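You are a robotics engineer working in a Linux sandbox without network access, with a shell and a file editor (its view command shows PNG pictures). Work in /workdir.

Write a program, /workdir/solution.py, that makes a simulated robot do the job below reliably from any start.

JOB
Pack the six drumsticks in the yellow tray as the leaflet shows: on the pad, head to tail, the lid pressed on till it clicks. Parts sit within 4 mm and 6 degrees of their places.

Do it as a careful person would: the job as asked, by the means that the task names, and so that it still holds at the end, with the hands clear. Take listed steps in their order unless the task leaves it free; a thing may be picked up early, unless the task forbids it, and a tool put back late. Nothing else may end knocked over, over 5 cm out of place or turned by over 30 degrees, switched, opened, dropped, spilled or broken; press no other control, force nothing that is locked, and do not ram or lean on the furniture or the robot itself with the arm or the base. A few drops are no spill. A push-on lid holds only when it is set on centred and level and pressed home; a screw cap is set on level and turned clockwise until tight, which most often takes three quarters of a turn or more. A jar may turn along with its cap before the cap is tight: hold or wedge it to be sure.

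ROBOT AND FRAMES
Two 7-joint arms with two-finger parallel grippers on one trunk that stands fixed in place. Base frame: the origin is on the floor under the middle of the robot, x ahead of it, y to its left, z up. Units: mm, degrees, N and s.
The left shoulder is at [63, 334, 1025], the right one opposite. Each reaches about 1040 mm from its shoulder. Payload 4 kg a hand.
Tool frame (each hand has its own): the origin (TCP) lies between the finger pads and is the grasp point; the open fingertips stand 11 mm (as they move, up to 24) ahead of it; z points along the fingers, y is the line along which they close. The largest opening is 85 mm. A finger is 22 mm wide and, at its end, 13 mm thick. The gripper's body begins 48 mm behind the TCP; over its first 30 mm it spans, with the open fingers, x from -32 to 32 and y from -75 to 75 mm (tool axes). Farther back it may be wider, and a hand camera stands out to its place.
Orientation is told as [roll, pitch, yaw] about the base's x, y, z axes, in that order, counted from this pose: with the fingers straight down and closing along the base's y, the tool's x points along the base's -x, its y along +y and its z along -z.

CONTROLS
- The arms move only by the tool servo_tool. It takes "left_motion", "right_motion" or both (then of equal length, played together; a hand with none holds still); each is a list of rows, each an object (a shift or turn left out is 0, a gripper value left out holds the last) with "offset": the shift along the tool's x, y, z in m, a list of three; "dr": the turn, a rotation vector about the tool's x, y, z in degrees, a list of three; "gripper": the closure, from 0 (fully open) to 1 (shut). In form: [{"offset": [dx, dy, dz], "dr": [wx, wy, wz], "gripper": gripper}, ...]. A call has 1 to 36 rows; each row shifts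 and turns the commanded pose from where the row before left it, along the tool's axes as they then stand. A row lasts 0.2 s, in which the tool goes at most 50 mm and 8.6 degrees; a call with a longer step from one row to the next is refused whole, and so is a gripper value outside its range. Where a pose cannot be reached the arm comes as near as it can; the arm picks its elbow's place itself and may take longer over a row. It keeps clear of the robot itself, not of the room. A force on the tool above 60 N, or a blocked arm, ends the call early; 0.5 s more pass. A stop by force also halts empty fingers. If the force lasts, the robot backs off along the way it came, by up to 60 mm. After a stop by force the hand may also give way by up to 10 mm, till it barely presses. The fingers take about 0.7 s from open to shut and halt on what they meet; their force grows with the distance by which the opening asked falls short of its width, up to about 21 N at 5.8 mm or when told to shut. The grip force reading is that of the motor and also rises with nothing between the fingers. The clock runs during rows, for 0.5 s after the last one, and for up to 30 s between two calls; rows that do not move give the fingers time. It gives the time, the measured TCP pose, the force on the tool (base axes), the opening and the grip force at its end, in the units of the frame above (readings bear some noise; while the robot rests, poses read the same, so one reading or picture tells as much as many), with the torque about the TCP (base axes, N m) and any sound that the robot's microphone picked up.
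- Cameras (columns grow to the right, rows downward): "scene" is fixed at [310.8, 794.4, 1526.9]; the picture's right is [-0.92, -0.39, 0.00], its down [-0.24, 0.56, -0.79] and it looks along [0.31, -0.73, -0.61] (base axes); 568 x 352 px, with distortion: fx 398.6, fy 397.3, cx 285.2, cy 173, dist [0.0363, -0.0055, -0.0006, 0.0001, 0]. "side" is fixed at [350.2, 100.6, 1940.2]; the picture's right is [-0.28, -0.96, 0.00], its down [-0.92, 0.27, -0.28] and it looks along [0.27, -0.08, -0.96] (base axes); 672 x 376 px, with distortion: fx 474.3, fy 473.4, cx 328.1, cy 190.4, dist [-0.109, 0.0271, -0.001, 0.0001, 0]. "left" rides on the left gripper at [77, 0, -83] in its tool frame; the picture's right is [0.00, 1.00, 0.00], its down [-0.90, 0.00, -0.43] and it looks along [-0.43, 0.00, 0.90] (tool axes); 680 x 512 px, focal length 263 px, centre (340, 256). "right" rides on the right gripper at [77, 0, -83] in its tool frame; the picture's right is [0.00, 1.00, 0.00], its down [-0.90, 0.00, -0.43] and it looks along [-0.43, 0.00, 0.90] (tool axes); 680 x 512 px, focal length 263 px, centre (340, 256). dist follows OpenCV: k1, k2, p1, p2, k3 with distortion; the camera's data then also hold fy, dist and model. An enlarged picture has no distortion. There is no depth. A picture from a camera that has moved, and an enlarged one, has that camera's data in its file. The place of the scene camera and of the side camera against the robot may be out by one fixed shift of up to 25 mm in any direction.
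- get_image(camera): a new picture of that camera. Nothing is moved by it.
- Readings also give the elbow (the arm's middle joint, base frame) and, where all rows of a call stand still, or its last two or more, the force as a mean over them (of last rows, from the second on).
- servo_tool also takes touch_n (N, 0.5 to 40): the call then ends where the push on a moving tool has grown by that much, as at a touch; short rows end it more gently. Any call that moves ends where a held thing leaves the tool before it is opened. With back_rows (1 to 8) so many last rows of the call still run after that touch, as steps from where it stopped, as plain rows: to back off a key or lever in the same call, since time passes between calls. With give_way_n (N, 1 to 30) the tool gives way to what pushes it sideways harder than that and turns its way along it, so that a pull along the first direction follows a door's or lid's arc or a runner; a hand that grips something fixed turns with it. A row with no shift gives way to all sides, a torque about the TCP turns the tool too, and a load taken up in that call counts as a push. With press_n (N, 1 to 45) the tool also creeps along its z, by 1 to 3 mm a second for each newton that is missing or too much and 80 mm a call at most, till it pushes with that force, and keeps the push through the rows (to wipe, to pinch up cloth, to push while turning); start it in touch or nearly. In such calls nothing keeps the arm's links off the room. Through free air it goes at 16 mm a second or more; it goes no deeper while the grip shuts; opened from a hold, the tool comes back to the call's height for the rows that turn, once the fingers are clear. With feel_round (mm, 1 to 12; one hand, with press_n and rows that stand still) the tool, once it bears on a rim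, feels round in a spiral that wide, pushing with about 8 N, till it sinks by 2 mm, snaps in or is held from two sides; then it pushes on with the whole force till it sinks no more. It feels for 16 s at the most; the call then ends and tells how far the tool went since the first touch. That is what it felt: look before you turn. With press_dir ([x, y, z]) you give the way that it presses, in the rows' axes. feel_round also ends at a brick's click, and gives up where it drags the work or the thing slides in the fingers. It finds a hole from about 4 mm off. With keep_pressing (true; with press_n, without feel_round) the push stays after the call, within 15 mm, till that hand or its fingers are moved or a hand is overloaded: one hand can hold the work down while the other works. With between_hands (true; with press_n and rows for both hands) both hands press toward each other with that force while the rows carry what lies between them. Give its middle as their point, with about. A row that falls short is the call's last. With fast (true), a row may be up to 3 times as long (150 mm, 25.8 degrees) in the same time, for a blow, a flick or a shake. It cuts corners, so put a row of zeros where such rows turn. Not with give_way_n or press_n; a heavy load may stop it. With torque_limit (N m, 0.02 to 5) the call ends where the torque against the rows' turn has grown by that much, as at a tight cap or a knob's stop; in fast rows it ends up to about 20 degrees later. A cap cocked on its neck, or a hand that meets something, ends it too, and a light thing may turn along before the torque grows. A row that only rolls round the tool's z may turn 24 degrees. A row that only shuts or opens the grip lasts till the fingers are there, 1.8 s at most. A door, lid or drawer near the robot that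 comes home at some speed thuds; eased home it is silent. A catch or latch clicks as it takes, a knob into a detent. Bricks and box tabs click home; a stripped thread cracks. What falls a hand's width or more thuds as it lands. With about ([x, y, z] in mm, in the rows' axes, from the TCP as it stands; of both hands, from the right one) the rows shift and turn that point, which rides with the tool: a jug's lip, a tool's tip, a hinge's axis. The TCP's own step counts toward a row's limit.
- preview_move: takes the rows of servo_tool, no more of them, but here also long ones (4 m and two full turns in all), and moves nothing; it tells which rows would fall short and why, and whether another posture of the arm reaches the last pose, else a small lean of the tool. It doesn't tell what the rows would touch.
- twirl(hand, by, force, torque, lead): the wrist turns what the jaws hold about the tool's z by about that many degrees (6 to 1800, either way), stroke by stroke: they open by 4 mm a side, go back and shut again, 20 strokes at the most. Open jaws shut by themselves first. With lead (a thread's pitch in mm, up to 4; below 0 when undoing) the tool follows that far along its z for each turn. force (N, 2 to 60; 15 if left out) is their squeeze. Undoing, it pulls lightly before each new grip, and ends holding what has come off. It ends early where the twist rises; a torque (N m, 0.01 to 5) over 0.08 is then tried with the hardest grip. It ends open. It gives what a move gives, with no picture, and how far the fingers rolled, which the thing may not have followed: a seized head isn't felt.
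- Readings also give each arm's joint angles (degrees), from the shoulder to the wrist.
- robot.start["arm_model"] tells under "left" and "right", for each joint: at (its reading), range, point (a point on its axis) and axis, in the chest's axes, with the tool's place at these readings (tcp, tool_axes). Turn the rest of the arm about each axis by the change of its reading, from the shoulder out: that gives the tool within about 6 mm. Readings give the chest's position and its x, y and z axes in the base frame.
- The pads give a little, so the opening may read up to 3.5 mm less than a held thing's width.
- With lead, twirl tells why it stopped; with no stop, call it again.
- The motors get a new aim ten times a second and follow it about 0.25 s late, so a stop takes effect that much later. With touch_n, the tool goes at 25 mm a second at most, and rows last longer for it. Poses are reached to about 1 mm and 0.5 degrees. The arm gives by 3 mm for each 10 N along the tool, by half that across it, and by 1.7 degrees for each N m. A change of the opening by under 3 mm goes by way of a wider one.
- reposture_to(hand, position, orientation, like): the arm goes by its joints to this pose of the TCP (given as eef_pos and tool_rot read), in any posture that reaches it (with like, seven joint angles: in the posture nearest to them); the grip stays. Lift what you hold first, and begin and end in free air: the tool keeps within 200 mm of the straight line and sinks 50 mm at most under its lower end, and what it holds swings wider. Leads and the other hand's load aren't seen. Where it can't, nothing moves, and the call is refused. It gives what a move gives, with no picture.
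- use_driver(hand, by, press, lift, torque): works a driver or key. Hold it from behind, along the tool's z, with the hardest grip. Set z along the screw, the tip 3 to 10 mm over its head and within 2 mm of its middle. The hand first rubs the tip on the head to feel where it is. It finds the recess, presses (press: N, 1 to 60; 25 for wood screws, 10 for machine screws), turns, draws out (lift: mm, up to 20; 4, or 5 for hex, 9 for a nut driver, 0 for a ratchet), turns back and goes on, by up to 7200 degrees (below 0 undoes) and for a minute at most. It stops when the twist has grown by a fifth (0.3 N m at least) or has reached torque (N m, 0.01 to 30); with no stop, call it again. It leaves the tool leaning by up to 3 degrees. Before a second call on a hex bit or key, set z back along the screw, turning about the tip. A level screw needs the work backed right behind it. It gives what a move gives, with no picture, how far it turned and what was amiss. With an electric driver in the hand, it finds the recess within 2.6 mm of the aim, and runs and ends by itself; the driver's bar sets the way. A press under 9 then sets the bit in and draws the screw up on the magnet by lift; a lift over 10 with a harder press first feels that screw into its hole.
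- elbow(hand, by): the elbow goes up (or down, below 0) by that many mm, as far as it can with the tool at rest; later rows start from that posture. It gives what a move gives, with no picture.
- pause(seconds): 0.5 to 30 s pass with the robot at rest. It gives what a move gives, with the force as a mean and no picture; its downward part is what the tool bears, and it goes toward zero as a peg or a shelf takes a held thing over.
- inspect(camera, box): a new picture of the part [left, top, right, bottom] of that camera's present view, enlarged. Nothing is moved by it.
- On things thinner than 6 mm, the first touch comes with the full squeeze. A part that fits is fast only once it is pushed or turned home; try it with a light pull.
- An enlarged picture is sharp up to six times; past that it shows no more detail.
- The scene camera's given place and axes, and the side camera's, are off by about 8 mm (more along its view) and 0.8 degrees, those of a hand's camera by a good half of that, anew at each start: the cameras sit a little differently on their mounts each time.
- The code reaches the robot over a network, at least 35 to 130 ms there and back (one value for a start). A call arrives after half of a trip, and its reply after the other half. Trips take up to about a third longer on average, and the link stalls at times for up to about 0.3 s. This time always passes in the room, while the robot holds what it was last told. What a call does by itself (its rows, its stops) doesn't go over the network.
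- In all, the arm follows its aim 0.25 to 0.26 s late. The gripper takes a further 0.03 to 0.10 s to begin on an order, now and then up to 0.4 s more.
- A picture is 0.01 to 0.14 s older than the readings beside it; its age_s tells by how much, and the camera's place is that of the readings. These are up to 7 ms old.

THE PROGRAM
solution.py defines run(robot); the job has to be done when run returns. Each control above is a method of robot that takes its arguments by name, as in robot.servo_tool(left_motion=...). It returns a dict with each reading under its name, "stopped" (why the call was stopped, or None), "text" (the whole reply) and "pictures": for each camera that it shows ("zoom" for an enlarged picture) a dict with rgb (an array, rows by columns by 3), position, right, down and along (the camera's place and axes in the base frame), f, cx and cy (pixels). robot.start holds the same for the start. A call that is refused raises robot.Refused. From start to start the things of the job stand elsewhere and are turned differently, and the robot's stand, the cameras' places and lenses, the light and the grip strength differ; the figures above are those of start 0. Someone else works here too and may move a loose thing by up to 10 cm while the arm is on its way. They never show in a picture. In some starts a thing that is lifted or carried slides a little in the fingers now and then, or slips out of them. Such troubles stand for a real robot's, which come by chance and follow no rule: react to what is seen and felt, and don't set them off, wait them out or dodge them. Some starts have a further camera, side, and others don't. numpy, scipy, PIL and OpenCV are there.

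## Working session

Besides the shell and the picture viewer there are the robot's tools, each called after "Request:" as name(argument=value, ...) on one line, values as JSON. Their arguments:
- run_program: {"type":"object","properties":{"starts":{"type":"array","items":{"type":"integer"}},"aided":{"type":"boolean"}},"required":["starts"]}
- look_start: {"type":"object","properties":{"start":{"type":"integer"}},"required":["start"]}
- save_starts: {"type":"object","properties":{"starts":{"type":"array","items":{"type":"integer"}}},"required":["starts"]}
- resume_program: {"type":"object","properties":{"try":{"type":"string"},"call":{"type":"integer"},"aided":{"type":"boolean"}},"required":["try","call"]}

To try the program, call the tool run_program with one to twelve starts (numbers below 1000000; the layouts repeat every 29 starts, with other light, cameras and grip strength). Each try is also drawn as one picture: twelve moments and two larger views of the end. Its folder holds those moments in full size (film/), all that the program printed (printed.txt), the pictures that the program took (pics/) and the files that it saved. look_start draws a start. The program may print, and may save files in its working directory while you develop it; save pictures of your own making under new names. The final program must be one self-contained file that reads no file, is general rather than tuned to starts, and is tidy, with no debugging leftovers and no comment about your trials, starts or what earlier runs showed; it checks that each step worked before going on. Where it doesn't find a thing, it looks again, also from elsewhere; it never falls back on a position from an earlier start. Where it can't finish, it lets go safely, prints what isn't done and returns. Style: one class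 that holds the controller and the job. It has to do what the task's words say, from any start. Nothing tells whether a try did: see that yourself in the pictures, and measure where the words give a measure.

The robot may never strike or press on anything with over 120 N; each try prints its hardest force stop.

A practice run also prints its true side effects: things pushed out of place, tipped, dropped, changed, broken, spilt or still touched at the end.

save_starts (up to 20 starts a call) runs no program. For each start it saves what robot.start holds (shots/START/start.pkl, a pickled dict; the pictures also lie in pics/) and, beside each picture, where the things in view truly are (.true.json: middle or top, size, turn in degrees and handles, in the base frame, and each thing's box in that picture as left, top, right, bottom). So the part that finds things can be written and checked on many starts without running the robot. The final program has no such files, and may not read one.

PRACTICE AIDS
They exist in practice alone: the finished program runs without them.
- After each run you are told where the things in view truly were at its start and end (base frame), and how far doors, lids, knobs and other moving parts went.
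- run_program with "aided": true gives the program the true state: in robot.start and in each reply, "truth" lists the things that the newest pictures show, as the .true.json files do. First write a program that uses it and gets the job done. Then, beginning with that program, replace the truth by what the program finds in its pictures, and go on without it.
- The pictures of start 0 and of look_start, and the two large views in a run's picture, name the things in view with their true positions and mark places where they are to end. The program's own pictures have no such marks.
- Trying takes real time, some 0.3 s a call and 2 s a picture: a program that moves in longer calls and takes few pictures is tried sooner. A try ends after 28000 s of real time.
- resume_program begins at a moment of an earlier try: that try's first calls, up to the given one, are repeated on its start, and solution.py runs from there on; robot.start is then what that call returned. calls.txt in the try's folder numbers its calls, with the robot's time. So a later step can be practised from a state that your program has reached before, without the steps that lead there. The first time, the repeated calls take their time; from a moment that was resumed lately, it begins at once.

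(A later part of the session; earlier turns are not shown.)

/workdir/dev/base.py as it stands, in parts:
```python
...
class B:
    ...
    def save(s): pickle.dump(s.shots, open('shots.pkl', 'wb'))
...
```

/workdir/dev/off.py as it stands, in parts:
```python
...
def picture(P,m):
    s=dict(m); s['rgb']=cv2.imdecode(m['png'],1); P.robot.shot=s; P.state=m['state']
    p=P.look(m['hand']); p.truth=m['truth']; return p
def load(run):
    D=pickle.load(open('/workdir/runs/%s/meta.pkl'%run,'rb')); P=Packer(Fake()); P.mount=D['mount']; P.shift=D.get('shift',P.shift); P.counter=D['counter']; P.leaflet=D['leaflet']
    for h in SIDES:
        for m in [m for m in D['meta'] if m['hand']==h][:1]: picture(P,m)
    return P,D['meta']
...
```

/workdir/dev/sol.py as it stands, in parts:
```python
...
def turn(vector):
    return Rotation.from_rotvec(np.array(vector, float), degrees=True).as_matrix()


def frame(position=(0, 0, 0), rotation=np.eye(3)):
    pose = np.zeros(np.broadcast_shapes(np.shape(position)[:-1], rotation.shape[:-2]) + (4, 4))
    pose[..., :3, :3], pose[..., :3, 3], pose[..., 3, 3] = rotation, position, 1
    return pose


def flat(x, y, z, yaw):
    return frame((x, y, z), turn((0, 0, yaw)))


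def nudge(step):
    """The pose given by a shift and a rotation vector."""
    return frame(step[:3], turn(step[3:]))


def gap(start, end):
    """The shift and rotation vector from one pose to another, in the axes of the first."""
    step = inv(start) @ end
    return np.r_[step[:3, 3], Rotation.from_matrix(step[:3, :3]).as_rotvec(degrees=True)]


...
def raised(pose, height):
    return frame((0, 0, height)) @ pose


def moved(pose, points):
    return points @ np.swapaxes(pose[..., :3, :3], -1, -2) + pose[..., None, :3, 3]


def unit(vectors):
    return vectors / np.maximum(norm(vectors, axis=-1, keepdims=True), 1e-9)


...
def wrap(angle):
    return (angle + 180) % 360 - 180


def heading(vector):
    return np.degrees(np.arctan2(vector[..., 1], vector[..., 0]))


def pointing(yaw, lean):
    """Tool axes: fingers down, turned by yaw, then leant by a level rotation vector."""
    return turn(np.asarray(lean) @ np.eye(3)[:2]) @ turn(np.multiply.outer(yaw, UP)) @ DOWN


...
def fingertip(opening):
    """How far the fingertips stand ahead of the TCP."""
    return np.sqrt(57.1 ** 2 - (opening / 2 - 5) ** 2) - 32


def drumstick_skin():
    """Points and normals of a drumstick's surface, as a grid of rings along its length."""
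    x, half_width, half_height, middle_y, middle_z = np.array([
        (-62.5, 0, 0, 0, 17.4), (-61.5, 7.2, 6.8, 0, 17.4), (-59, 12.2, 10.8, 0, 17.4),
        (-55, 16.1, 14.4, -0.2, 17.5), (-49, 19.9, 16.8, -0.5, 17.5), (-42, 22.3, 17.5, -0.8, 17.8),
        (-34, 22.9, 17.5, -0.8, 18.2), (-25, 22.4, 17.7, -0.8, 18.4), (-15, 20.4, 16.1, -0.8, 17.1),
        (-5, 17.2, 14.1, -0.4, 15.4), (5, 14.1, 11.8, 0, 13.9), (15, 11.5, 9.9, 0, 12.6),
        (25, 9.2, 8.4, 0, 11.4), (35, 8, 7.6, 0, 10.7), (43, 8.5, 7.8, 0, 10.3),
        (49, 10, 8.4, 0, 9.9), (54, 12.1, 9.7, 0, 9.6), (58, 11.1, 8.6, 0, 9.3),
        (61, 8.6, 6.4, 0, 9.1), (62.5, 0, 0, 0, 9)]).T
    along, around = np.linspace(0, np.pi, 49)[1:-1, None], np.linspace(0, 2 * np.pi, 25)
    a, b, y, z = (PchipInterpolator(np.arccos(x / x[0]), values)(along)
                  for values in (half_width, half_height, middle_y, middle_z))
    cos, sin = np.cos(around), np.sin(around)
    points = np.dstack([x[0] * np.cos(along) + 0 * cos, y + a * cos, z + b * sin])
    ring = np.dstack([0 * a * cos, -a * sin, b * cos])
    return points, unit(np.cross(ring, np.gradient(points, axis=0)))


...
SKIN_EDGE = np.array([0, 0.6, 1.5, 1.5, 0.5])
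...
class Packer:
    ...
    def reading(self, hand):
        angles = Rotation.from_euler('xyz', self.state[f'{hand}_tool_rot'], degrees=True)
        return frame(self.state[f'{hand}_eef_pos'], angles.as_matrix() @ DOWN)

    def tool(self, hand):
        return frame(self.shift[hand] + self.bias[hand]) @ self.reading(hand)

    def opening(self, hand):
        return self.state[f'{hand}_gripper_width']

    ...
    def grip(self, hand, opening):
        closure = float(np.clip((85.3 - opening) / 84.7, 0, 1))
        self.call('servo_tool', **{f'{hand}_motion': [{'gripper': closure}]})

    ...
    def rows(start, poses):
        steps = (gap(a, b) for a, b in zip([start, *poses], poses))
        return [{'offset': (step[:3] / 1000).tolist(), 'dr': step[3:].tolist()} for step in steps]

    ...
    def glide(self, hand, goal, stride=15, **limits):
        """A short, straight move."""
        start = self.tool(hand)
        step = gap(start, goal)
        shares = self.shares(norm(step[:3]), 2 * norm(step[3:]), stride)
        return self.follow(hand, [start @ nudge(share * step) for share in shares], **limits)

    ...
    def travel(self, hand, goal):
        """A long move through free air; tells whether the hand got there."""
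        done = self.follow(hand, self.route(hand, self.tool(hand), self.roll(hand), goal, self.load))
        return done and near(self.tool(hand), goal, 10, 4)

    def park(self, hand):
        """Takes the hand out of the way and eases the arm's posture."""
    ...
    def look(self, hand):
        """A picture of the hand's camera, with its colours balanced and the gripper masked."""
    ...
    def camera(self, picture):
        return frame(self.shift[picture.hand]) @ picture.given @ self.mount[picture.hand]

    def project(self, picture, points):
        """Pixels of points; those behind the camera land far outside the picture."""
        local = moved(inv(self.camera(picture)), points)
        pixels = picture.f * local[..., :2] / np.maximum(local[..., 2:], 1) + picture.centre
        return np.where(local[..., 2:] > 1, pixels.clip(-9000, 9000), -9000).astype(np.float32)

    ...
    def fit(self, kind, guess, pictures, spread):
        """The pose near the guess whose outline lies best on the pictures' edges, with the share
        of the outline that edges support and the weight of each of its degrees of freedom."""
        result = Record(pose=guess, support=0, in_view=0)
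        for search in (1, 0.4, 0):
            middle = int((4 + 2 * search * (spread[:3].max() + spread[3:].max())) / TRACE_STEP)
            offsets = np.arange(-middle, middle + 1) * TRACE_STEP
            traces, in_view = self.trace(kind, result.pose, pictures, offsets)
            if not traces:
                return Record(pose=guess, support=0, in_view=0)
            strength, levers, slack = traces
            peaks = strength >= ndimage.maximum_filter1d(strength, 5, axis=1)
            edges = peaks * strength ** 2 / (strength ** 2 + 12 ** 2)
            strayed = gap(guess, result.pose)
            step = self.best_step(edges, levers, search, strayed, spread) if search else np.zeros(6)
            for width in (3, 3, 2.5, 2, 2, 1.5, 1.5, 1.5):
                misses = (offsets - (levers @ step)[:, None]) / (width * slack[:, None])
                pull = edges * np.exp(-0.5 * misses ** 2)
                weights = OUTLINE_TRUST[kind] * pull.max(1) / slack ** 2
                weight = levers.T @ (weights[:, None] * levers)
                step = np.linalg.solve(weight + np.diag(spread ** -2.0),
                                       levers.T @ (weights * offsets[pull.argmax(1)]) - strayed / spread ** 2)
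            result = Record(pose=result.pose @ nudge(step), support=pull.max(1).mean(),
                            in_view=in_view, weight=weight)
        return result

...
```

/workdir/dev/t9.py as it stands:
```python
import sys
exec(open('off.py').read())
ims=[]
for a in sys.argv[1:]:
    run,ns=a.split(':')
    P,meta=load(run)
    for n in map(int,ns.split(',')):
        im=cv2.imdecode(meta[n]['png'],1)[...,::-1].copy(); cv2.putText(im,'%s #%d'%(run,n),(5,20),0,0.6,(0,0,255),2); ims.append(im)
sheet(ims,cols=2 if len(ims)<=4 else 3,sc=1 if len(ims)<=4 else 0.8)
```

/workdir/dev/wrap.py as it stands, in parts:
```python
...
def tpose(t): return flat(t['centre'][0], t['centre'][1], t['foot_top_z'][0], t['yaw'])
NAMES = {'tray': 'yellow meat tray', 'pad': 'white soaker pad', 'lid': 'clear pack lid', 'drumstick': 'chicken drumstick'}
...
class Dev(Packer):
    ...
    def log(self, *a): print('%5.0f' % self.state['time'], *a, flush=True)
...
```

```bash
cd /workdir && cat > dev/e1.py <<'E'

class Exp(Dev):
    def restore(self, run):
        D = pickle.load(open('/workdir/runs/%s/meta.pkl' % run, 'rb'))
        self.mount, self.shift, self.leaflet, self.counter = D['mount'], D['shift'], D['leaflet'], D['counter']
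        self.tray = D['meta'][18]['tray']
    def leg(self, p, xy):
        t = min([t for t in p.truth if t['name'] == NAMES['drumstick']], key=lambda t: norm(np.array(t['centre'][:2]) - xy))
        return t
    def run(self):
        self.restore('012_start0'); h = 'right'; self.park('left')
        xy = np.array([576, -207.]); yaw = 7
        self.travel(h, frame((600, -207, 1000), pointing(180, (0, -10)))); p = self.look(h)
        self.grip(h, 62)
        for k in range(14):
            t = self.leg(p, xy); xy = np.array(t['centre'][:2]); yaw = t['yaw']
            P = flat(*xy, 844, yaw); self.log('STEP', k, '#%d' % len(self.meta), t['centre'], t['yaw'], t['tilt'], t['foot_top_z'])
            if k == 0: P0 = flat(580, -200, 844, 0)
            for g in (frame((-10, 45, 70), pointing(180, (-25, 0))), frame((-10, -45, 70), pointing(180, (25, 0)))):
                self.travel(h, P @ g); self.look(h)
            g = frame((-31, 0, 17.5 + 18.3), pointing(180, (0, 0)))
            self.travel(h, raised(P @ g, 60)); self.look(h)
            self.glide(h, P @ g); self.look(h)
            self.grip(h, 0); self.log('  w', self.opening(h))
            held = inv(self.tool(h)) @ P
            self.glide(h, raised(self.tool(h), 25)); self.look(h)
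            c = frame((0, 0, 18)); goal = raised(P0, 7) @ c @ frame(rotation=turn((-31, 0, 0))) @ inv(c) @ inv(held)
            self.glide(h, raised(goal, 15)); p = self.look(h); t = self.leg(p, xy); self.log('  in hand', t['centre'], t['yaw'], t['tilt'])
            self.glide(h, goal, touch_n=4); self.grip(h, 62)
            self.glide(h, self.tool(h) @ frame((0, 0, -50)))
            self.glide(h, raised(P0 @ g, 70)); p = self.look(h); xy = P0[:2, 3]
Dev = Exp
E
cat dev/sol.py dev/wrap.py dev/e1.py > solution.py; python -c "import solution"
```

```text
(no output)
```

Request:
run_program(starts=[0], aided=true)

```text
start 0: the program ran to its end; ended at 302 s after 256 calls; force stops 0; side effects: none; picture: runs/013_start0/film.png
truly, at the start (base frame, mm): yellow meat tray middle [617.0, 26.0, 855.0], turned -38.0 degrees; white soaker pad middle [554.0, 358.0, 859.0], turned -88.0 degrees; chicken drumstick middle [576.0, -207.0, 862.0], turned 7.0 degrees; chicken drumstick middle [574.0, -295.0, 862.0], turned -12.0 degrees; chicken drumstick middle [578.0, -382.0, 862.0], turned 176.0 degrees; chicken drumstick middle [710.0, -209.0, 862.0], turned -174.0 degrees; chicken drumstick middle [708.0, -297.0, 862.0], turned 9.0 degrees; chicken drumstick middle [709.0, -384.0, 862.0], turned -6.0 degrees; clear pack lid middle [689.0, 363.0, 867.0], turned -88.0 degrees; steel chicken tray middle [642.0, -295.0, 846.0], turned -90.0 degrees
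truly, at the end (base frame, mm): yellow meat tray middle [617.0, 26.0, 855.0], turned -38.0 degrees; white soaker pad middle [554.0, 358.0, 859.0], turned -88.0 degrees; chicken drumstick middle [578.0, -208.0, 862.0], turned -3.0 degrees; chicken drumstick middle [574.0, -295.0, 862.0], turned -12.0 degrees; chicken drumstick middle [578.0, -382.0, 862.0], turned 176.0 degrees; chicken drumstick middle [710.0, -209.0, 862.0], turned -174.0 degrees; chicken drumstick middle [708.0, -297.0, 862.0], turned 9.0 degrees; chicken drumstick middle [709.0, -384.0, 862.0], turned -6.0 degrees; clear pack lid middle [689.0, 363.0, 867.0], turned -88.0 degrees; steel chicken tray middle [642.0, -295.0, 846.0], turned -90.0 degrees; blue parts tray middle [639.0, 361.0, 849.0], turned -88.0 degrees; drumstick pack leaflet middle [882.0, -10.0, 973.0], turned -90.0 degrees
  295   in hand [582.0, -199.0, 885.0] -1.0 1 real 584
```

```bash
cd /workdir; cut -c1-150 runs/013_start0/log.txt
```

```text
   13 STEP 0 #1 [576.0, -207.0, 862.0] 7.0 0 [844.0, 880.0]
   23   w 45.3
   26   in hand [582.0, -201.0, 884.0] 0.0 32
   33 STEP 1 #8 [578.0, -218.0, 862.0] -2.0 31 [834.0, 891.0]
   43   w 42.9
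   47   in hand [581.0, -199.0, 884.0] -2.0 0
   54 STEP 2 #15 [580.0, -197.0, 862.0] -3.0 0 [844.0, 880.0]
   64   w 46.2
   68   in hand [582.0, -199.0, 885.0] 1.0 30
   74 STEP 3 #22 [580.0, -219.0, 862.0] -1.0 31 [834.0, 891.0]
   84   w 43.1
   88   in hand [579.0, -199.0, 885.0] -1.0 1
   95 STEP 4 #29 [579.0, -210.0, 862.0] -3.0 31 [834.0, 891.0]
  105   w 43.3
  108   in hand [581.0, -200.0, 884.0] 1.0 2
  115 STEP 5 #36 [580.0, -209.0, 862.0] -2.0 31 [834.0, 891.0]
  125   w 42.8
  129   in hand [579.0, -199.0, 885.0] -1.0 1
  136 STEP 6 #43 [580.0, -210.0, 862.0] -2.0 31 [834.0, 891.0]
  145   w 43.1
  149   in hand [580.0, -200.0, 885.0] -1.0 1
  156 STEP 7 #50 [578.0, -210.0, 862.0] -3.0 31 [834.0, 891.0]
  166   w 43.2
  170   in hand [581.0, -199.0, 884.0] 0.0 1
  177 STEP 8 #57 [579.0, -198.0, 862.0] -2.0 0 [844.0, 880.0]
  187   w 45.3
  191   in hand [581.0, -201.0, 883.0] 0.0 30
  197 STEP 9 #64 [578.0, -219.0, 862.0] -3.0 31 [834.0, 891.0]
  208   w 42.9
  211   in hand [582.0, -200.0, 884.0] -1.0 0
  218 STEP 10 #71 [579.0, -210.0, 862.0] -3.0 31 [834.0, 891.0]
  230   w 43.2
  233   in hand [582.0, -202.0, 883.0] -1.0 1
  240 STEP 11 #78 [578.0, -207.0, 862.0] -2.0 31 [834.0, 891.0]
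  250   w 42.9
  254   in hand [582.0, -200.0, 884.0] 0.0 1
  261 STEP 12 #85 [578.0, -209.0, 862.0] -2.0 31 [834.0, 891.0]
  271   w 43.2
  275   in hand [580.0, -201.0, 883.0] 0.0 2
  281 STEP 13 #92 [579.0, -209.0, 862.0] -2.0 31 [834.0, 891.0]
  291   w 42.8
  295   in hand [582.0, -199.0, 885.0] -1.0 1
```

```bash
cd /workdir/dev && cat shape.py | head -70; python t9.py 013_start0:1,2,4,8,9,11
```

```text
from cal import *
from scipy.interpolate import PchipInterpolator
np.set_printoptions(suppress=True,precision=1,linewidth=220)
# outline from the leaflet
o=cv2.GaussianBlur(cv2.cvtColor(cv2.imread('/workdir/view/leaf_raw.png'),cv2.COLOR_BGR2GRAY).astype(np.float32),(0,0),1)
XS=np.array([-62.5,-61.5,-59,-55,-49,-42,-34,-25,-15,-5,5,15,25,35,43,49,54,58,61,62.5])
A0=np.array([0,6.3,11.6,16.2,20.2,22.3,23,22.3,19.9,16.6,13.4,10.9,8.7,8.0,8.5,10,12,11.2,7,0])
Y0=np.zeros(len(XS))
Z0=np.interp(XS,[-62.5,-34,-10,30,62.5],[18,18,17,12,10]); B0=A0*np.interp(XS,[-62,0,35,54],[.78,.78,.9,.8])
ST=-62.5*np.cos(np.linspace(0,np.pi,61)); AN=np.linspace(0,2*np.pi,33)
def mesh(a,b,y,z):
    th=np.arccos(-XS/62.5); t=np.linspace(0,np.pi,61)[1:-1]
    f=lambda v:PchipInterpolator(th,v)(t)[:,None]
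    V=np.stack([ST[1:-1,None]+0*AN,f(y)+f(a)*np.cos(AN),f(z)+f(b)*np.sin(AN)],-1)
    du=np.gradient(V,axis=0); dv=np.stack([0*V[...,0],-f(a)*np.sin(AN),f(b)*np.cos(AN)],-1)
    N=np.cross(dv,du); return V,N/np.linalg.norm(N,axis=-1,keepdims=True)
def rimidx(V,N,eye):
    g=(N*(V-eye)).sum(-1); out=[]
    i,j=np.nonzero(g[:,:-1]*g[:,1:]<0); out.append(np.c_[i,j+g[i,j]/(g[i,j]-g[i,j+1])])
    i,j=np.nonzero(g[:-1]*g[1:]<0); out.append(np.c_[i+g[i,j]/(g[i,j]-g[i+1,j]),j])
    return np.concatenate(out)
def at(V,I): return np.stack([map_coordinates(V[...,k],I.T,order=1) for k in range(3)],-1)
S=[s for s in pickle.load(open('/workdir/runs/007_start0/shots.pkl','rb')) if s['tag']=='leg']
dl=np.array([-2.58,-2.35,10.83,-0.06,-0.29,0.43])
n=len(XS)
def unpack(x):
    a=A0.copy();b=B0.copy();a[1:-1]+=x[4:n+2];b[1:-1]+=x[n+2:2*n]
    return a,b,Y0+x[2*n:3*n],Z0+x[3*n:4*n]
x=np.r_[576,-207,844,7,np.zeros(4*n-4),np.zeros(3*len(S))]
cams=lambda x:[camframe(s)@nudge(dl+np.r_[x[4*n+3*k:4*n+3*k+3],0,0,0]) for k,s in enumerate(S)]
for rng in (22,14,8,5,4):
    V,N=mesh(*unpack(x)); T=flat(*x[:4]); E=[]
    for s,C in zip(S,cams(x)):
        I=rimidx(V,N,(inv(T)@C)[:3,3]); P=apply(T,at(V,I)); u=project(s,C,P); nn=project(s,C,P+at(N,I)@T[:3,:3].T*.1)-u; nn/=np.linalg.norm(nn,axis=1)[:,None]
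        F=cv2.GaussianBlur(s['rgb'].astype(np.float32),(0,0),1)
        k=np.arange(-rng,rng+.01,.25); X=u[:,None]+k[None,:,None]*nn[:,None]
        v=np.stack([map_coordinates(F[...,c],[X[...,1],X[...,0]],order=1,mode='nearest') for c in range(3)],-1)
        dd=v[:,:-4]-v[:,4:]; d=np.linalg.norm(dd,axis=-1)+2*(dd[...,0]-dd[...,2]); j=d.argmax(1); i=np.arange(len(j))
        ok=(j>0)&(j<d.shape[1]-1)&(d[i,j]>7)&(X.min((1,2))>2)&(X[...,0].max(1)<678)&(X[...,1].max(1)<510)
        E.append((I[ok],(u+k[2:-2][j][:,None]*nn)[ok],nn[ok]))
    def res(x):
        a,b,y,z=unpack(x); V,N=mesh(a,b,y,z); T=flat(*x[:4])
        r=[((project(s,C,apply(T,at(V,I)))-e)*nn).sum(1) for s,C,(I,e,nn) in zip(S,cams(x),E)]
        return np.r_[np.concatenate(r),(x[2]-844)*100,x[4:n+2]*1.0,np.diff(x[n+2:2*n])*1.5,np.diff(y,2)*4,y*.7,y[-3:]*5,y[:3]*5,np.diff(np.diff(z)/np.diff(XS))*25,x[4*n:]*6]
    o_=least_squares(res,x,loss='soft_l1',f_scale=.7); x=o_.x; print(rng,np.median(np.abs(o_.fun)),x[:4])
a,b,y,z=unpack(x)
for nm,v in zip('x a b y z bot top'.split(),(XS,a,b,y,z,z-b,z+b)): print(nm,np.round(v,1).tolist())
print(x[4*n:])
V,N=mesh(a,b,y,z); T=flat(*x[:4]); ims=[]
for s,C,(I,e,nn) in zip(S,cams(x),E):
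    im=s['rgb'][...,::-1].copy()
    for p in project(s,C,apply(T,at(V,rimidx(V,N,(inv(T)@C)[:3,3])))): cv2.circle(im,tuple(np.round(p).astype(int)),1,(0,255,0),-1)
    ims.append(im)
cv2.imwrite('/workdir/view/a.png',np.vstack([np.hstack(ims[:3]),np.hstack(ims[3:])]))
w=a*b; print('com',np.trapezoid(w*XS,XS)/np.trapezoid(w,XS), np.pi*np.trapezoid(w,XS))
```

View /workdir/view/a.png

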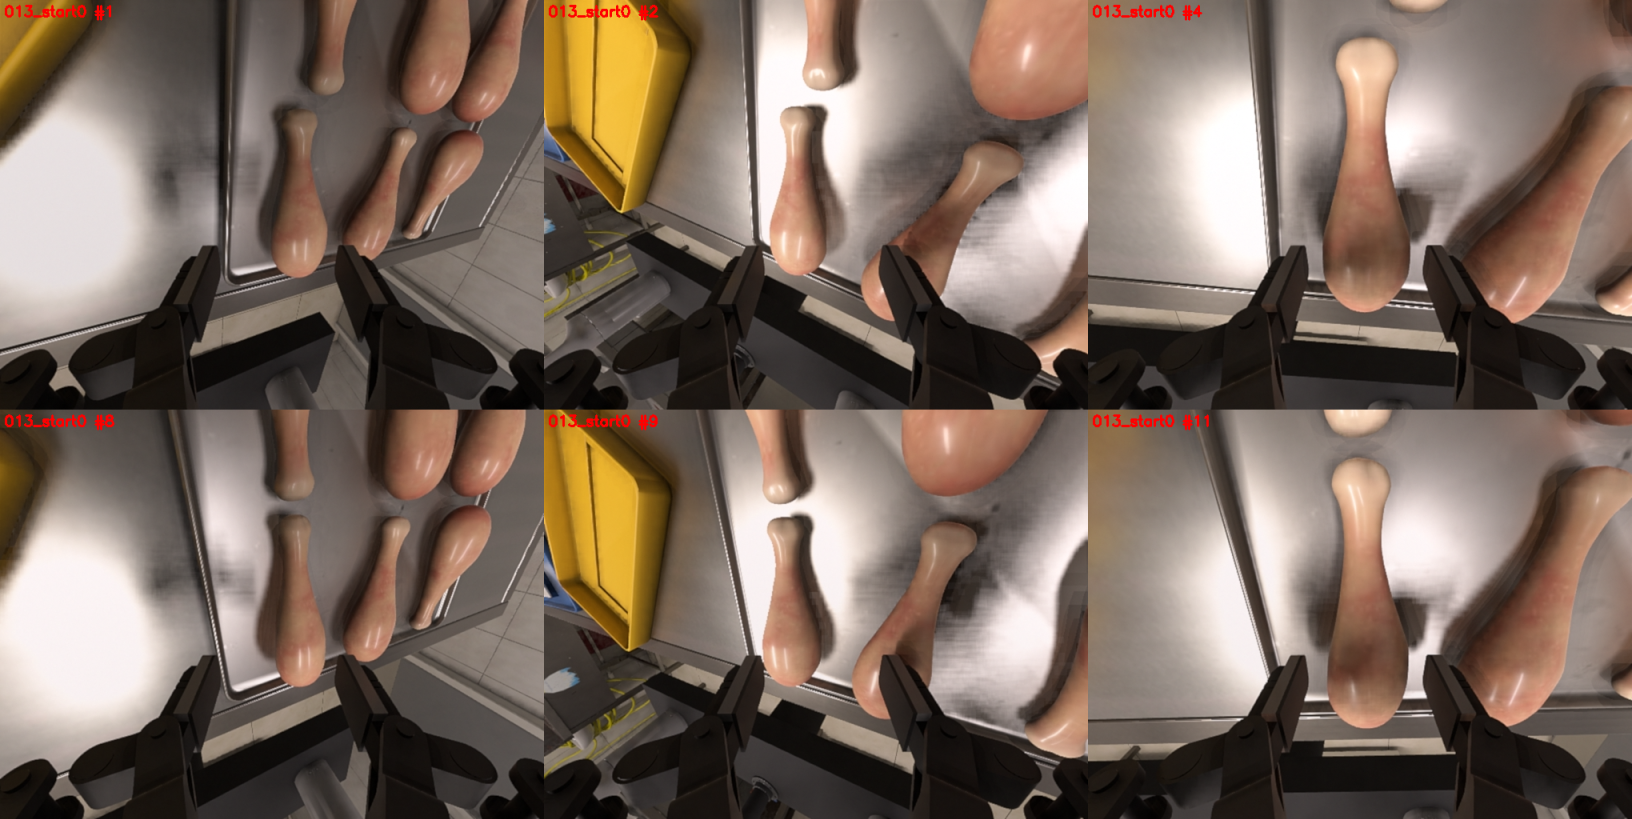

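```bash
cd /workdir/dev && cat > shape2.py <<'E'
exec(open('off.py').read())
from scipy.ndimage import map_coordinates
import scipy.sparse as sp
T0=np.array([
        (-62.5, 0, 0, 0, 17.4), (-61.5, 7.2, 6.8, 0, 17.4), (-59, 12.2, 10.8, 0, 17.4),
        (-55, 16.1, 14.4, -0.2, 17.5), (-49, 19.9, 16.8, -0.5, 17.5), (-42, 22.3, 17.5, -0.8, 17.8),
        (-34, 22.9, 17.5, -0.8, 18.2), (-25, 22.4, 17.7, -0.8, 18.4), (-15, 20.4, 16.1, -0.8, 17.1),
        (-5, 17.2, 14.1, -0.4, 15.4), (5, 14.1, 11.8, 0, 13.9), (15, 11.5, 9.9, 0, 12.6),
        (25, 9.2, 8.4, 0, 11.4), (35, 8, 7.6, 0, 10.7), (43, 8.5, 7.8, 0, 10.3),
        (49, 10, 8.4, 0, 9.9), (54, 12.1, 9.7, 0, 9.6), (58, 11.1, 8.6, 0, 9.3),
        (61, 8.6, 6.4, 0, 9.1), (62.5, 0, 0, 0, 9)])
XS=T0[:,0]; n=len(XS)
def mesh(T):
    along, around = np.linspace(0, np.pi, 49)[1:-1, None], np.linspace(0, 2 * np.pi, 25)
    a, b, y, z = (PchipInterpolator(np.arccos(XS / XS[0]), v)(along) for v in T.T[1:])
    cos, sin = np.cos(around), np.sin(around)
    points = np.dstack([XS[0] * np.cos(along) + 0 * cos, y + a * cos, z + b * sin])
    ring = np.dstack([0 * a * cos, -a * sin, b * cos])
    return points, unit(np.cross(ring, np.gradient(points, axis=0)))
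def rimidx(V,N,eye):
    g=(N*(V-eye)).sum(-1); out=[]
    i,j=np.nonzero(g[:,:-1]*g[:,1:]<0); out.append(np.c_[i,j+g[i,j]/(g[i,j]-g[i,j+1])])
    i,j=np.nonzero(g[:-1]*g[1:]<0); out.append(np.c_[i+g[i,j]/(g[i,j]-g[i+1,j]),j])
    return np.concatenate(out)
def at(V,I): return np.stack([map_coordinates(V[...,k],I.T,order=1,mode='nearest') for k in range(3)],-1)
def rolled(t,sign):
    return frame(t['centre'],turn((0,0,t['yaw']))@turn((sign*t['tilt'],0,0)))@frame((0,0,-18))
G=[]
P,meta=load('013_start0')
def leg(m,xy): return min([t for t in m['truth'] if t['name']==NAMES['drumstick']], key=lambda t: norm(np.array(t['centre'][:2]) - xy))
for k in range(14):
    if k in (5,6,7,10,11): continue
    ns=[1+7*k+i for i in range(4)]; t=leg(meta[ns[2]],(578,-208)); G.append([P,rolled(t,1),[picture(P,meta[i]) for i in ns]])
    if k in (0,2,8): i=1+7*k+5; G.append([P,rolled(leg(meta[i],(580,-200)),-1),[picture(P,meta[i])]])
for run,pairs in (('012_start0',((24,25),(37,38),(51,52),(95,96))),('012_start9',((41,42),(54,55))),('012_start2',((24,25),(44,45),(51,52),(73,74),(79,80),(99,100)))):
    Q,m2=load(run)
    for a,b in pairs:
        pics=[picture(Q,m2[i]) for i in (a,b)]; t=leg(m2[b],np.array(m2[b]['state'][m2[b]['hand']+'_eef_pos'][:2])); G.append([Q,rolled(t,1),pics])
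if __name__=='__main__':
  T=T0.copy(); poses=[g[1].copy() for g in G]
  for it,rng in enumerate((4,3,2,1.5,1.5,1.2)):
    V,N=mesh(T); dV=[]
    for c in range(1,5):
        for i in range(n):
            T2=T.copy(); T2[i,c]+=.05; dV.append((mesh(T2)[0]-V)/.05)
    dV=np.array(dV); rows=[]; rhs=[]; npar=4*n+6*len(G); res=[]
    for gi,(Q,truth,pics) in enumerate(G):
        pose=poses[gi]
        for p in pics:
            eye=(inv(pose)@Q.camera(p))[:3,3]; I=rimidx(V,N,eye); X=at(V,I); nn=unit(at(N,I))
            off=np.arange(-rng-1,rng+1.01,.1); px=Q.project(p,moved(pose,X[:,None]+off[:,None]*nn[:,None]))
            v=cv2.remap(p.channels,px,None,cv2.INTER_LINEAR); clear=cv2.remap(p.clear,px,None,cv2.INTER_LINEAR).min(1)>.99
            f=-ndimage.gaussian_filter1d(v,4,axis=1,order=1,mode='nearest')*16
            s=(f[...,:5]*SKIN_EDGE).max(2)[:,10:-10]; j=s.argmax(1); ok=clear&(j>0)&(j<s.shape[1]-1)&(s.max(1)>10); d=off[10:-10][j]
            J=np.zeros((len(I),npar)); i0,j0=np.rint(I).astype(int).T
            J[:,:4*n]=(dV[:,i0,j0]*nn).sum(-1).T; J[:,4*n+6*gi:4*n+6*gi+6]=np.hstack([nn,np.radians(np.cross(X,nn))])
            w=1/.4/np.sqrt(1+(d/.6)**2)*.35; rows.append((J*w[:,None])[ok]); rhs.append((d*w)[ok]); res.append(d[ok])
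        J=np.zeros((6,npar)); w=1/np.array([1.2,1.2,.5 if len(pics)>1 else 1,1,1,1]); J[:,4*n+6*gi:4*n+6*gi+6]=np.diag(w); rows.append(J); rhs.append(gap(pose,truth)*w)
    for c in range(4):
        J=np.zeros((n,npar)); J[:,c*n:(c+1)*n]=np.eye(n); w=np.full(n,.5); 
        if c<2: w[[0,-1]]=1e3
        rows.append(J*w[:,None]); rhs.append((T0[:,c+1]-T[:,c+1])*w)
        if c>=2:
            D=np.diff(np.diff(np.eye(n),axis=0)/np.diff(XS)[:,None],axis=0)*40; J=np.zeros((n-2,npar)); J[:,c*n:(c+1)*n]=D; rows.append(J); rhs.append(-D@T[:,c+1])
    x=np.linalg.lstsq(np.vstack(rows),np.concatenate(rhs),rcond=None)[0]
    T[:,1:]+=x[:4*n].reshape(4,n).T; poses=[p@nudge(s) for p,s in zip(poses,x[4*n:].reshape(-1,6))]
    print(it,np.median(np.abs(np.concatenate(res))))
  print(np.c_[T,T[:,4]-T[:,2],T[:,4]+T[:,2]]); np.save('skin.npy',T)
  for g,p in zip(G,poses): print(len(g[2]),gap(g[1],p))
E
python shape2.py
```

```text
0 0.6999999999999797
1 0.20000000000000373
2 0.1999999999999975
3 0.19999999999999796
4 0.19999999999999796
5 0.1999999999999984
[[-62.5  -0.   -0.    0.6  18.   18.   18. ]
 [-61.5   6.3   6.1   0.6  18.   11.9  24.1]
 [-59.   11.6  10.8   0.5  18.    7.2  28.8]
 [-55.   16.1  14.4   0.4  18.    3.6  32.4]
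 [-49.   19.6  17.    0.2  18.1   1.1  35.1]
 [-42.   22.2  17.4   0.   18.2   0.8  35.6]
 [-34.   22.7  17.7  -0.1  18.3   0.7  36. ]
 [-25.   22.2  17.1  -0.2  18.3   1.2  35.4]
 [-15.   20.2  15.9  -0.1  17.9   2.   33.8]
 [ -5.   16.9  13.5   0.2  17.1   3.6  30.6]
 [  5.   13.8  11.1   0.5  15.9   4.8  27. ]
 [ 15.   11.1   9.2   0.6  14.5   5.3  23.7]
 [ 25.    8.9   7.6   0.5  13.1   5.4  20.7]
 [ 35.    7.8   6.7   0.4  11.9   5.2  18.6]
 [ 43.    8.4   7.4   0.3  11.2   3.8  18.6]
 [ 49.    9.9   8.    0.3  10.8   2.8  18.8]
 [ 54.   11.9   9.2   0.3  10.5   1.4  19.7]
 [ 58.   10.9   8.2   0.3  10.3   2.1  18.6]
 [ 61.    7.9   6.1   0.3  10.2   4.1  16.3]
 [ 62.5   0.    0.    0.3  10.1  10.1  10.1]]
4 [ 0.8  0.1 -0.1 -0.  -0.1  0.2]
1 [ 0.7 -0.3 -0.1  0.1 -0.1  0.8]
4 [ 0.5  1.2 -0.2 -0.1  0.7 -0.3]
4 [ 0.8  0.1  0.2 -0.  -0.1 -0.1]
1 [ 0.4 -0.5  0.1  0.1  0.2  0.3]
4 [ 0.4  0.5  0.3 -0.   0.5 -0.8]
4 [ 0.6  0.9 -0.1 -0.3  0.8 -0.1]
4 [ 0.4 -0.2  0.  -0.  -0.2 -0.1]
1 [ 0.7 -0.6  0.3  0.1 -0.   0. ]
4 [0.5 0.5 0.4 0.1 0.9 0. ]
4 [ 0.8  0.7 -0.  -0.4  0.5 -0.7]
4 [ 0.1  0.5 -0.1 -0.3  0.9 -0.2]
2 [-0.5 -0.6  0.2  0.1  0.1  0.2]
2 [-0.5 -0.7  0.1  0.2 -0.3  0.2]
2 [ 0.5  0.3 -0.4  0.  -0.3  0.3]
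2 [ 0.5 -0.1 -0.1  0.1 -0.3 -0.2]
2 [ 0.   0.7 -0.4 -0.  -0.3  0.1]
2 [ 0.8  0.6  0.2 -0.1  0.2  0.1]
2 [-0.3 -1.7  0.3  0.3 -0.1  0.1]
2 [ 0.   0.6  0.6 -0.2 -0.2 -0. ]
2 [-0.2 -1.1  0.2  0.1 -0.3  0. ]
2 [ 0.6  1.  -0.1 -0.1  0.   0.3]
2 [ 0.2  1.   0.1 -0.2 -0.2 -0.2]
2 [ 0.4  1.  -0.  -0.2 -0.3  0.1]
```

```bash
cd /workdir/dev && python - <<'E'
s=open('sol.py').read()
a=s.index("    x, half_width, half_height, middle_y, middle_z = np.array([")
b=s.index("    ring = np.dstack")
s=s[:a]+'''    x, half_width, half_height, middle = np.array([
        (-62.5, 0, 0, 18), (-61.5, 6.3, 6.1, 18), (-59, 11.6, 10.8, 18), (-55, 16.1, 14.3, 18),
        (-49, 19.6, 16.7, 18.1), (-42, 22.2, 17.5, 18.2), (-34, 22.7, 17.7, 18.3),
        (-25, 22.2, 17.1, 18.3), (-15, 20.2, 15.9, 17.9), (-5, 16.9, 13.5, 17.1),
        (5, 13.8, 11.1, 15.9), (15, 11.1, 9.2, 14.5), (25, 8.9, 7.6, 13.1), (35, 7.8, 6.7, 11.9),
        (43, 8.4, 7.3, 11.2), (49, 9.9, 8.1, 10.8), (54, 11.9, 9.1, 10.5), (58, 10.9, 8.2, 10.3),
        (61, 7.9, 6.1, 10.2), (62.5, 0, 0, 10.1)]).T
    along, around = np.linspace(0, np.pi, 49)[1:-1, None], np.linspace(0, 2 * np.pi, 25)
    a, b, z = (PchipInterpolator(np.arccos(x / x[0]), values)(along)
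               for values in (half_width, half_height, middle))
    cos, sin = np.cos(around), np.sin(around)
    points = np.dstack([x[0] * np.cos(along) + 0 * cos, a * cos, z + b * sin])
'''+s[b:]
s=s.replace("""                            in_view=in_view, weight=weight)""","""                            in_view=in_view, weight=weight,
                            sharp=(edges * np.exp(-((offsets - (levers @ step)[:, None]) / slack[:, None]) ** 2)).max(1).mean())""")
open('sol.py','w').write(s)
E
cat > t10.py <<'E'
exec(open('off.py').read())
SPINE=frame((-34,0,18.3),turn((0,5,0)))
def roll(a): return SPINE@frame(rotation=turn((a,0,0)))@inv(SPINE)
def tp(t,sign): return frame(t['centre'],turn((0,0,t['yaw']))@turn((sign*t['tilt'],0,0)))@frame((0,0,-18))
def leg(m,xy): return min([t for t in m['truth'] if t['name']==NAMES['drumstick']], key=lambda t: norm(np.array(t['centre'][:2]) - xy))
def test(P,T,r0,pics):
    fs=[P.fit('drumstick',T@roll(a-r0),pics,np.array([2,2,1.5,.5,1,1.5])) for a in (-31,0,31)]
    return '%s|%s'%(' '.join('%2.0f'%(100*f.support) for f in fs),' '.join('%2.0f'%(100*f.sharp) for f in fs))
if __name__=='__main__':
  P,meta=load('013_start0')
  print('sideA, sideB, hover, close, hover+close, hover+sideA')
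  for k in (0,2,8,1,3,4,9):
    ns=[1+7*k+i for i in range(4)]; t=leg(meta[ns[2]],(578,-208)); pics=[picture(P,meta[i]) for i in ns]
    print(t['tilt'],*[test(P,tp(t,1),t['tilt'],[pics[i] for i in c]) for c in ((0,),(1,),(2,),(3,),(2,3),(0,2))],sep='   ')
  for run,pairs in (('012_start0',((24,25),(51,52),(66,67),(81,82))),('012_start9',((41,42),(63,64),(68,69))),('012_start2',((24,25),(51,52),(79,80),(61,62),(64,65)))):
    Q,m2=load(run)
    for a,b in pairs:
        pics=[picture(Q,m2[i]) for i in (a,b)]; t=leg(m2[b],np.array(m2[b]['state'][m2[b]['hand']+'_eef_pos'][:2]))
        for s in ((1,-1) if t['tilt'] else (1,)): print(run,a,s*t['tilt'],*[test(Q,tp(t,s),s*t['tilt'],[pics[i] for i in c]) for c in ((0,),(1,),(0,1))],sep='   ')
  print('review')
  for run,ns in (('012_start2',(69,70,72,106,108)),('012_start0',(100,))):
    Q,m2=load(run)
    for n in ns:
        p=picture(Q,m2[n]); print(n,m2[n]['caller'],*['%d:%s'%(t['tilt'],test(Q,tp(t,-1),-t['tilt'],[p])) for t in p.truth if t['name']==NAMES['drumstick'] and t['centre'][2]>864],sep='  ')
E
python t10.py
```

```text
sideA, sideB, hover, close, hover+close, hover+sideA
0   67 84 55|49 76 35   63 80 71|42 67 55   82 94 81|63 87 62   76 91 71|58 82 50   79 92 75|60 83 55   74 89 69|55 82 49
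0   71 87 57|54 79 36   61 76 67|38 61 52   81 93 79|61 86 58   73 91 71|54 83 51   76 89 72|55 76 50   74 89 69|55 81 47
0   70 87 55|54 80 31   60 77 70|40 59 51   82 94 80|62 86 59   75 91 70|56 83 50   77 92 75|56 83 55   75 90 68|57 83 47
31   46 54 80|31 37 71   61 77 78|42 62 63   71 79 94|47 60 86   63 69 90|41 48 80   67 74 91|44 55 82   59 67 87|40 50 78
31   47 54 80|30 35 72   60 76 82|43 59 70   70 78 94|46 59 87   60 72 89|37 51 79   66 75 90|42 55 78   57 67 87|36 47 79
31   47 55 81|29 34 73   61 74 76|42 57 62   71 78 94|48 57 88   62 74 89|40 55 79   67 75 91|44 56 80   59 67 88|39 48 80
31   47 54 79|31 36 69   59 77 81|41 62 69   72 79 94|48 59 87   61 72 89|37 51 78   67 76 91|43 57 82   58 67 87|40 49 78
012_start0   24   0   81 89 79|58 80 57   77 85 77|57 76 57   80 86 77|60 75 53
012_start0   51   0   78 91 78|59 84 57   70 85 66|51 75 49   72 86 72|52 74 53
012_start0   66   0   66 70 64|46 56 46   67 74 64|46 60 47   65 71 63|46 57 43
012_start0   81   0   62 66 62|40 54 41   63 65 56|46 51 39   61 64 58|43 50 39
012_start9   41   0   79 92 80|62 84 59   72 84 70|53 72 53   75 87 74|56 77 56
012_start9   63   31   73 80 94|50 61 90   66 70 89|49 48 79   68 74 91|50 54 84
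012_start9   63   -31   73 79 94|53 59 88   44 42 88|30 26 77   69 74 91|51 55 82
012_start9   68   31   73 79 94|50 59 89   65 70 89|47 49 80   68 74 92|49 55 85
012_start9   68   -31   74 78 94|52 58 87   50 60 88|34 43 77   45 74 91|31 56 83
012_start2   24   0   86 93 82|66 85 59   84 87 82|69 78 66   86 89 83|69 80 61
012_start2   51   0   86 90 76|71 82 55   83 82 76|75 74 56   85 86 78|72 78 59
012_start2   79   0   78 91 82|61 83 61   77 90 74|54 81 51   76 89 76|56 76 51
012_start2   61   31   84 86 94|62 67 86   79 76 85|63 59 77   81 81 89|60 61 80
012_start2   61   -31   84 86 93|65 67 83   74 75 83|55 56 70   79 81 89|60 61 79
012_start2   64   31   84 85 93|66 66 85   84 82 87|63 65 73   83 84 90|65 65 78
012_start2   64   -31   83 85 92|65 66 82   82 80 86|64 61 69   82 84 89|62 65 76
review
69  review  0:83 93 82|69 87 64  0:67 90 84|41 83 67  31:71 74 92|51 53 83
70  review  0:87 92 85|75 84 67  0:77 93 89|58 88 75  31:69 74 90|47 52 81
72  review  0:77 93 90|59 89 76  0:72 90 85|51 80 68  31:79 78 93|54 56 85
106  review  0:81 87 89|62 74 79  0:76 88 82|60 81 65  0:70 87 87|50 73 73  31:74 77 88|54 57 75  0:86 88 69|74 81 46  0:76 90 83|53 82 65
108  review  0:79 90 88|59 79 74  0:73 87 85|53 79 72  0:73 86 84|51 76 74  31:66 79 87|49 59 76  0:85 88 67|65 75 45  0:79 90 74|58 80 51
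100  review  0:83 88 69|65 80 46  0:75 82 74|51 69 54  0:65 83 81|48 72 68  0:66 69 67|50 59 55  0:81 80 78|62 57 55  0:74 77 68|61 65 54
```

```bash
cd /workdir/dev && cat > t11.py <<'E'
exec(open('off.py').read())
import sys
for run,ns in (('012_start0',(54,55,56,57,77,78,79)),):
    P,meta=load(run)
    for n in ns:
        m=meta[n]; p=picture(P,m); T=[tpose(t) for t in m['truth'] if t['name']==NAMES['tray']][0]
        if abs(wrap(heading(T[:,0])-heading(m['tray'][:,0])))>90: T=T@flat(0,0,0,180)
        tool=inv(T)@P.reading(m['hand']); w=P.opening(m['hand'])
        print(n,m['caller'],'tip',(tool@[0,0,fingertip(w),1])[:3],w,*[gap(T,tpose(t))[[0,1,2,5]] for t in m['truth'] if t['name']==NAMES['drumstick'] and norm(gap(T,tpose(t))[:2])<130])
E
python t11.py; grep -n -A12 -m1 "^ *1[0-9][0-9]" ../runs/012_start0/calls.txt | cut -c1-200 | head -5; python t9.py 012_start0:56,57,78,79
```

```text
54 check_load tip [-55.1  34.6  37.9] 45.1 [56.8 -0.3  7.  90. ] [-16.5  -1.8   7.   90. ] [-90.4  -1.2   7.   91. ] [-55.1   3.   24.  -90. ]
55 check_load tip [-54.6  33.2  38.3] 45.1 [56.8 -0.3  7.  90. ] [-16.5  -1.8   7.   90. ] [-90.4  -1.2   7.   91. ] [-53.9   1.4  25.  -90. ]
56 check_load tip [-54.4  33.4  26.3] 45.1 [56.8 -0.3  7.  90. ] [-16.5  -1.8   7.   90. ] [-91.2  -1.8   7.   91. ] [-53.9   1.4  12.  -90. ]
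57 review tip [ -9.1  32.6 136.5] 51.2 [56.8 -0.3  7.  90. ] [-14.4  -1.3   7.   88. ] [-93.4  -2.3   7.   96. ] [-54.5   2.2   7.  -89. ]
77 check_load tip [19.2 33.9 37.9] 45.5 [ 18.7   2.3  25.  -90. ] [56.8 -0.3  7.  90. ] [-18.   -1.7   7.   90. ] [-91.2  -1.8   7.   90. ] [-54.5   2.2   7.  -90. ]
78 check_load tip [19.3 33.8 26.5] 45.5 [ 19.4   1.5  13.  -90. ] [56.8 -0.3  7.  90. ] [-18.   -1.7   7.   91. ] [-91.2  -1.8   7.   90. ] [-54.5   2.2   7.  -90. ]
79 review tip [ 32.9  45.1 139. ] 51.6 [ 18.9   3.7   7.  -90. ] [59.7 -0.6  7.  87. ] [-21.5  -2.    7.   97. ] [-91.2  -1.8   7.   90. ] [-56.7   1.7   7.  -87. ]
100:100 212.9 s servo_tool
101-101 215.3 s servo_tool
102-102 216.1 s servo_tool
103-103 216.9 s servo_tool
104-104 217.9 s servo_tool
```

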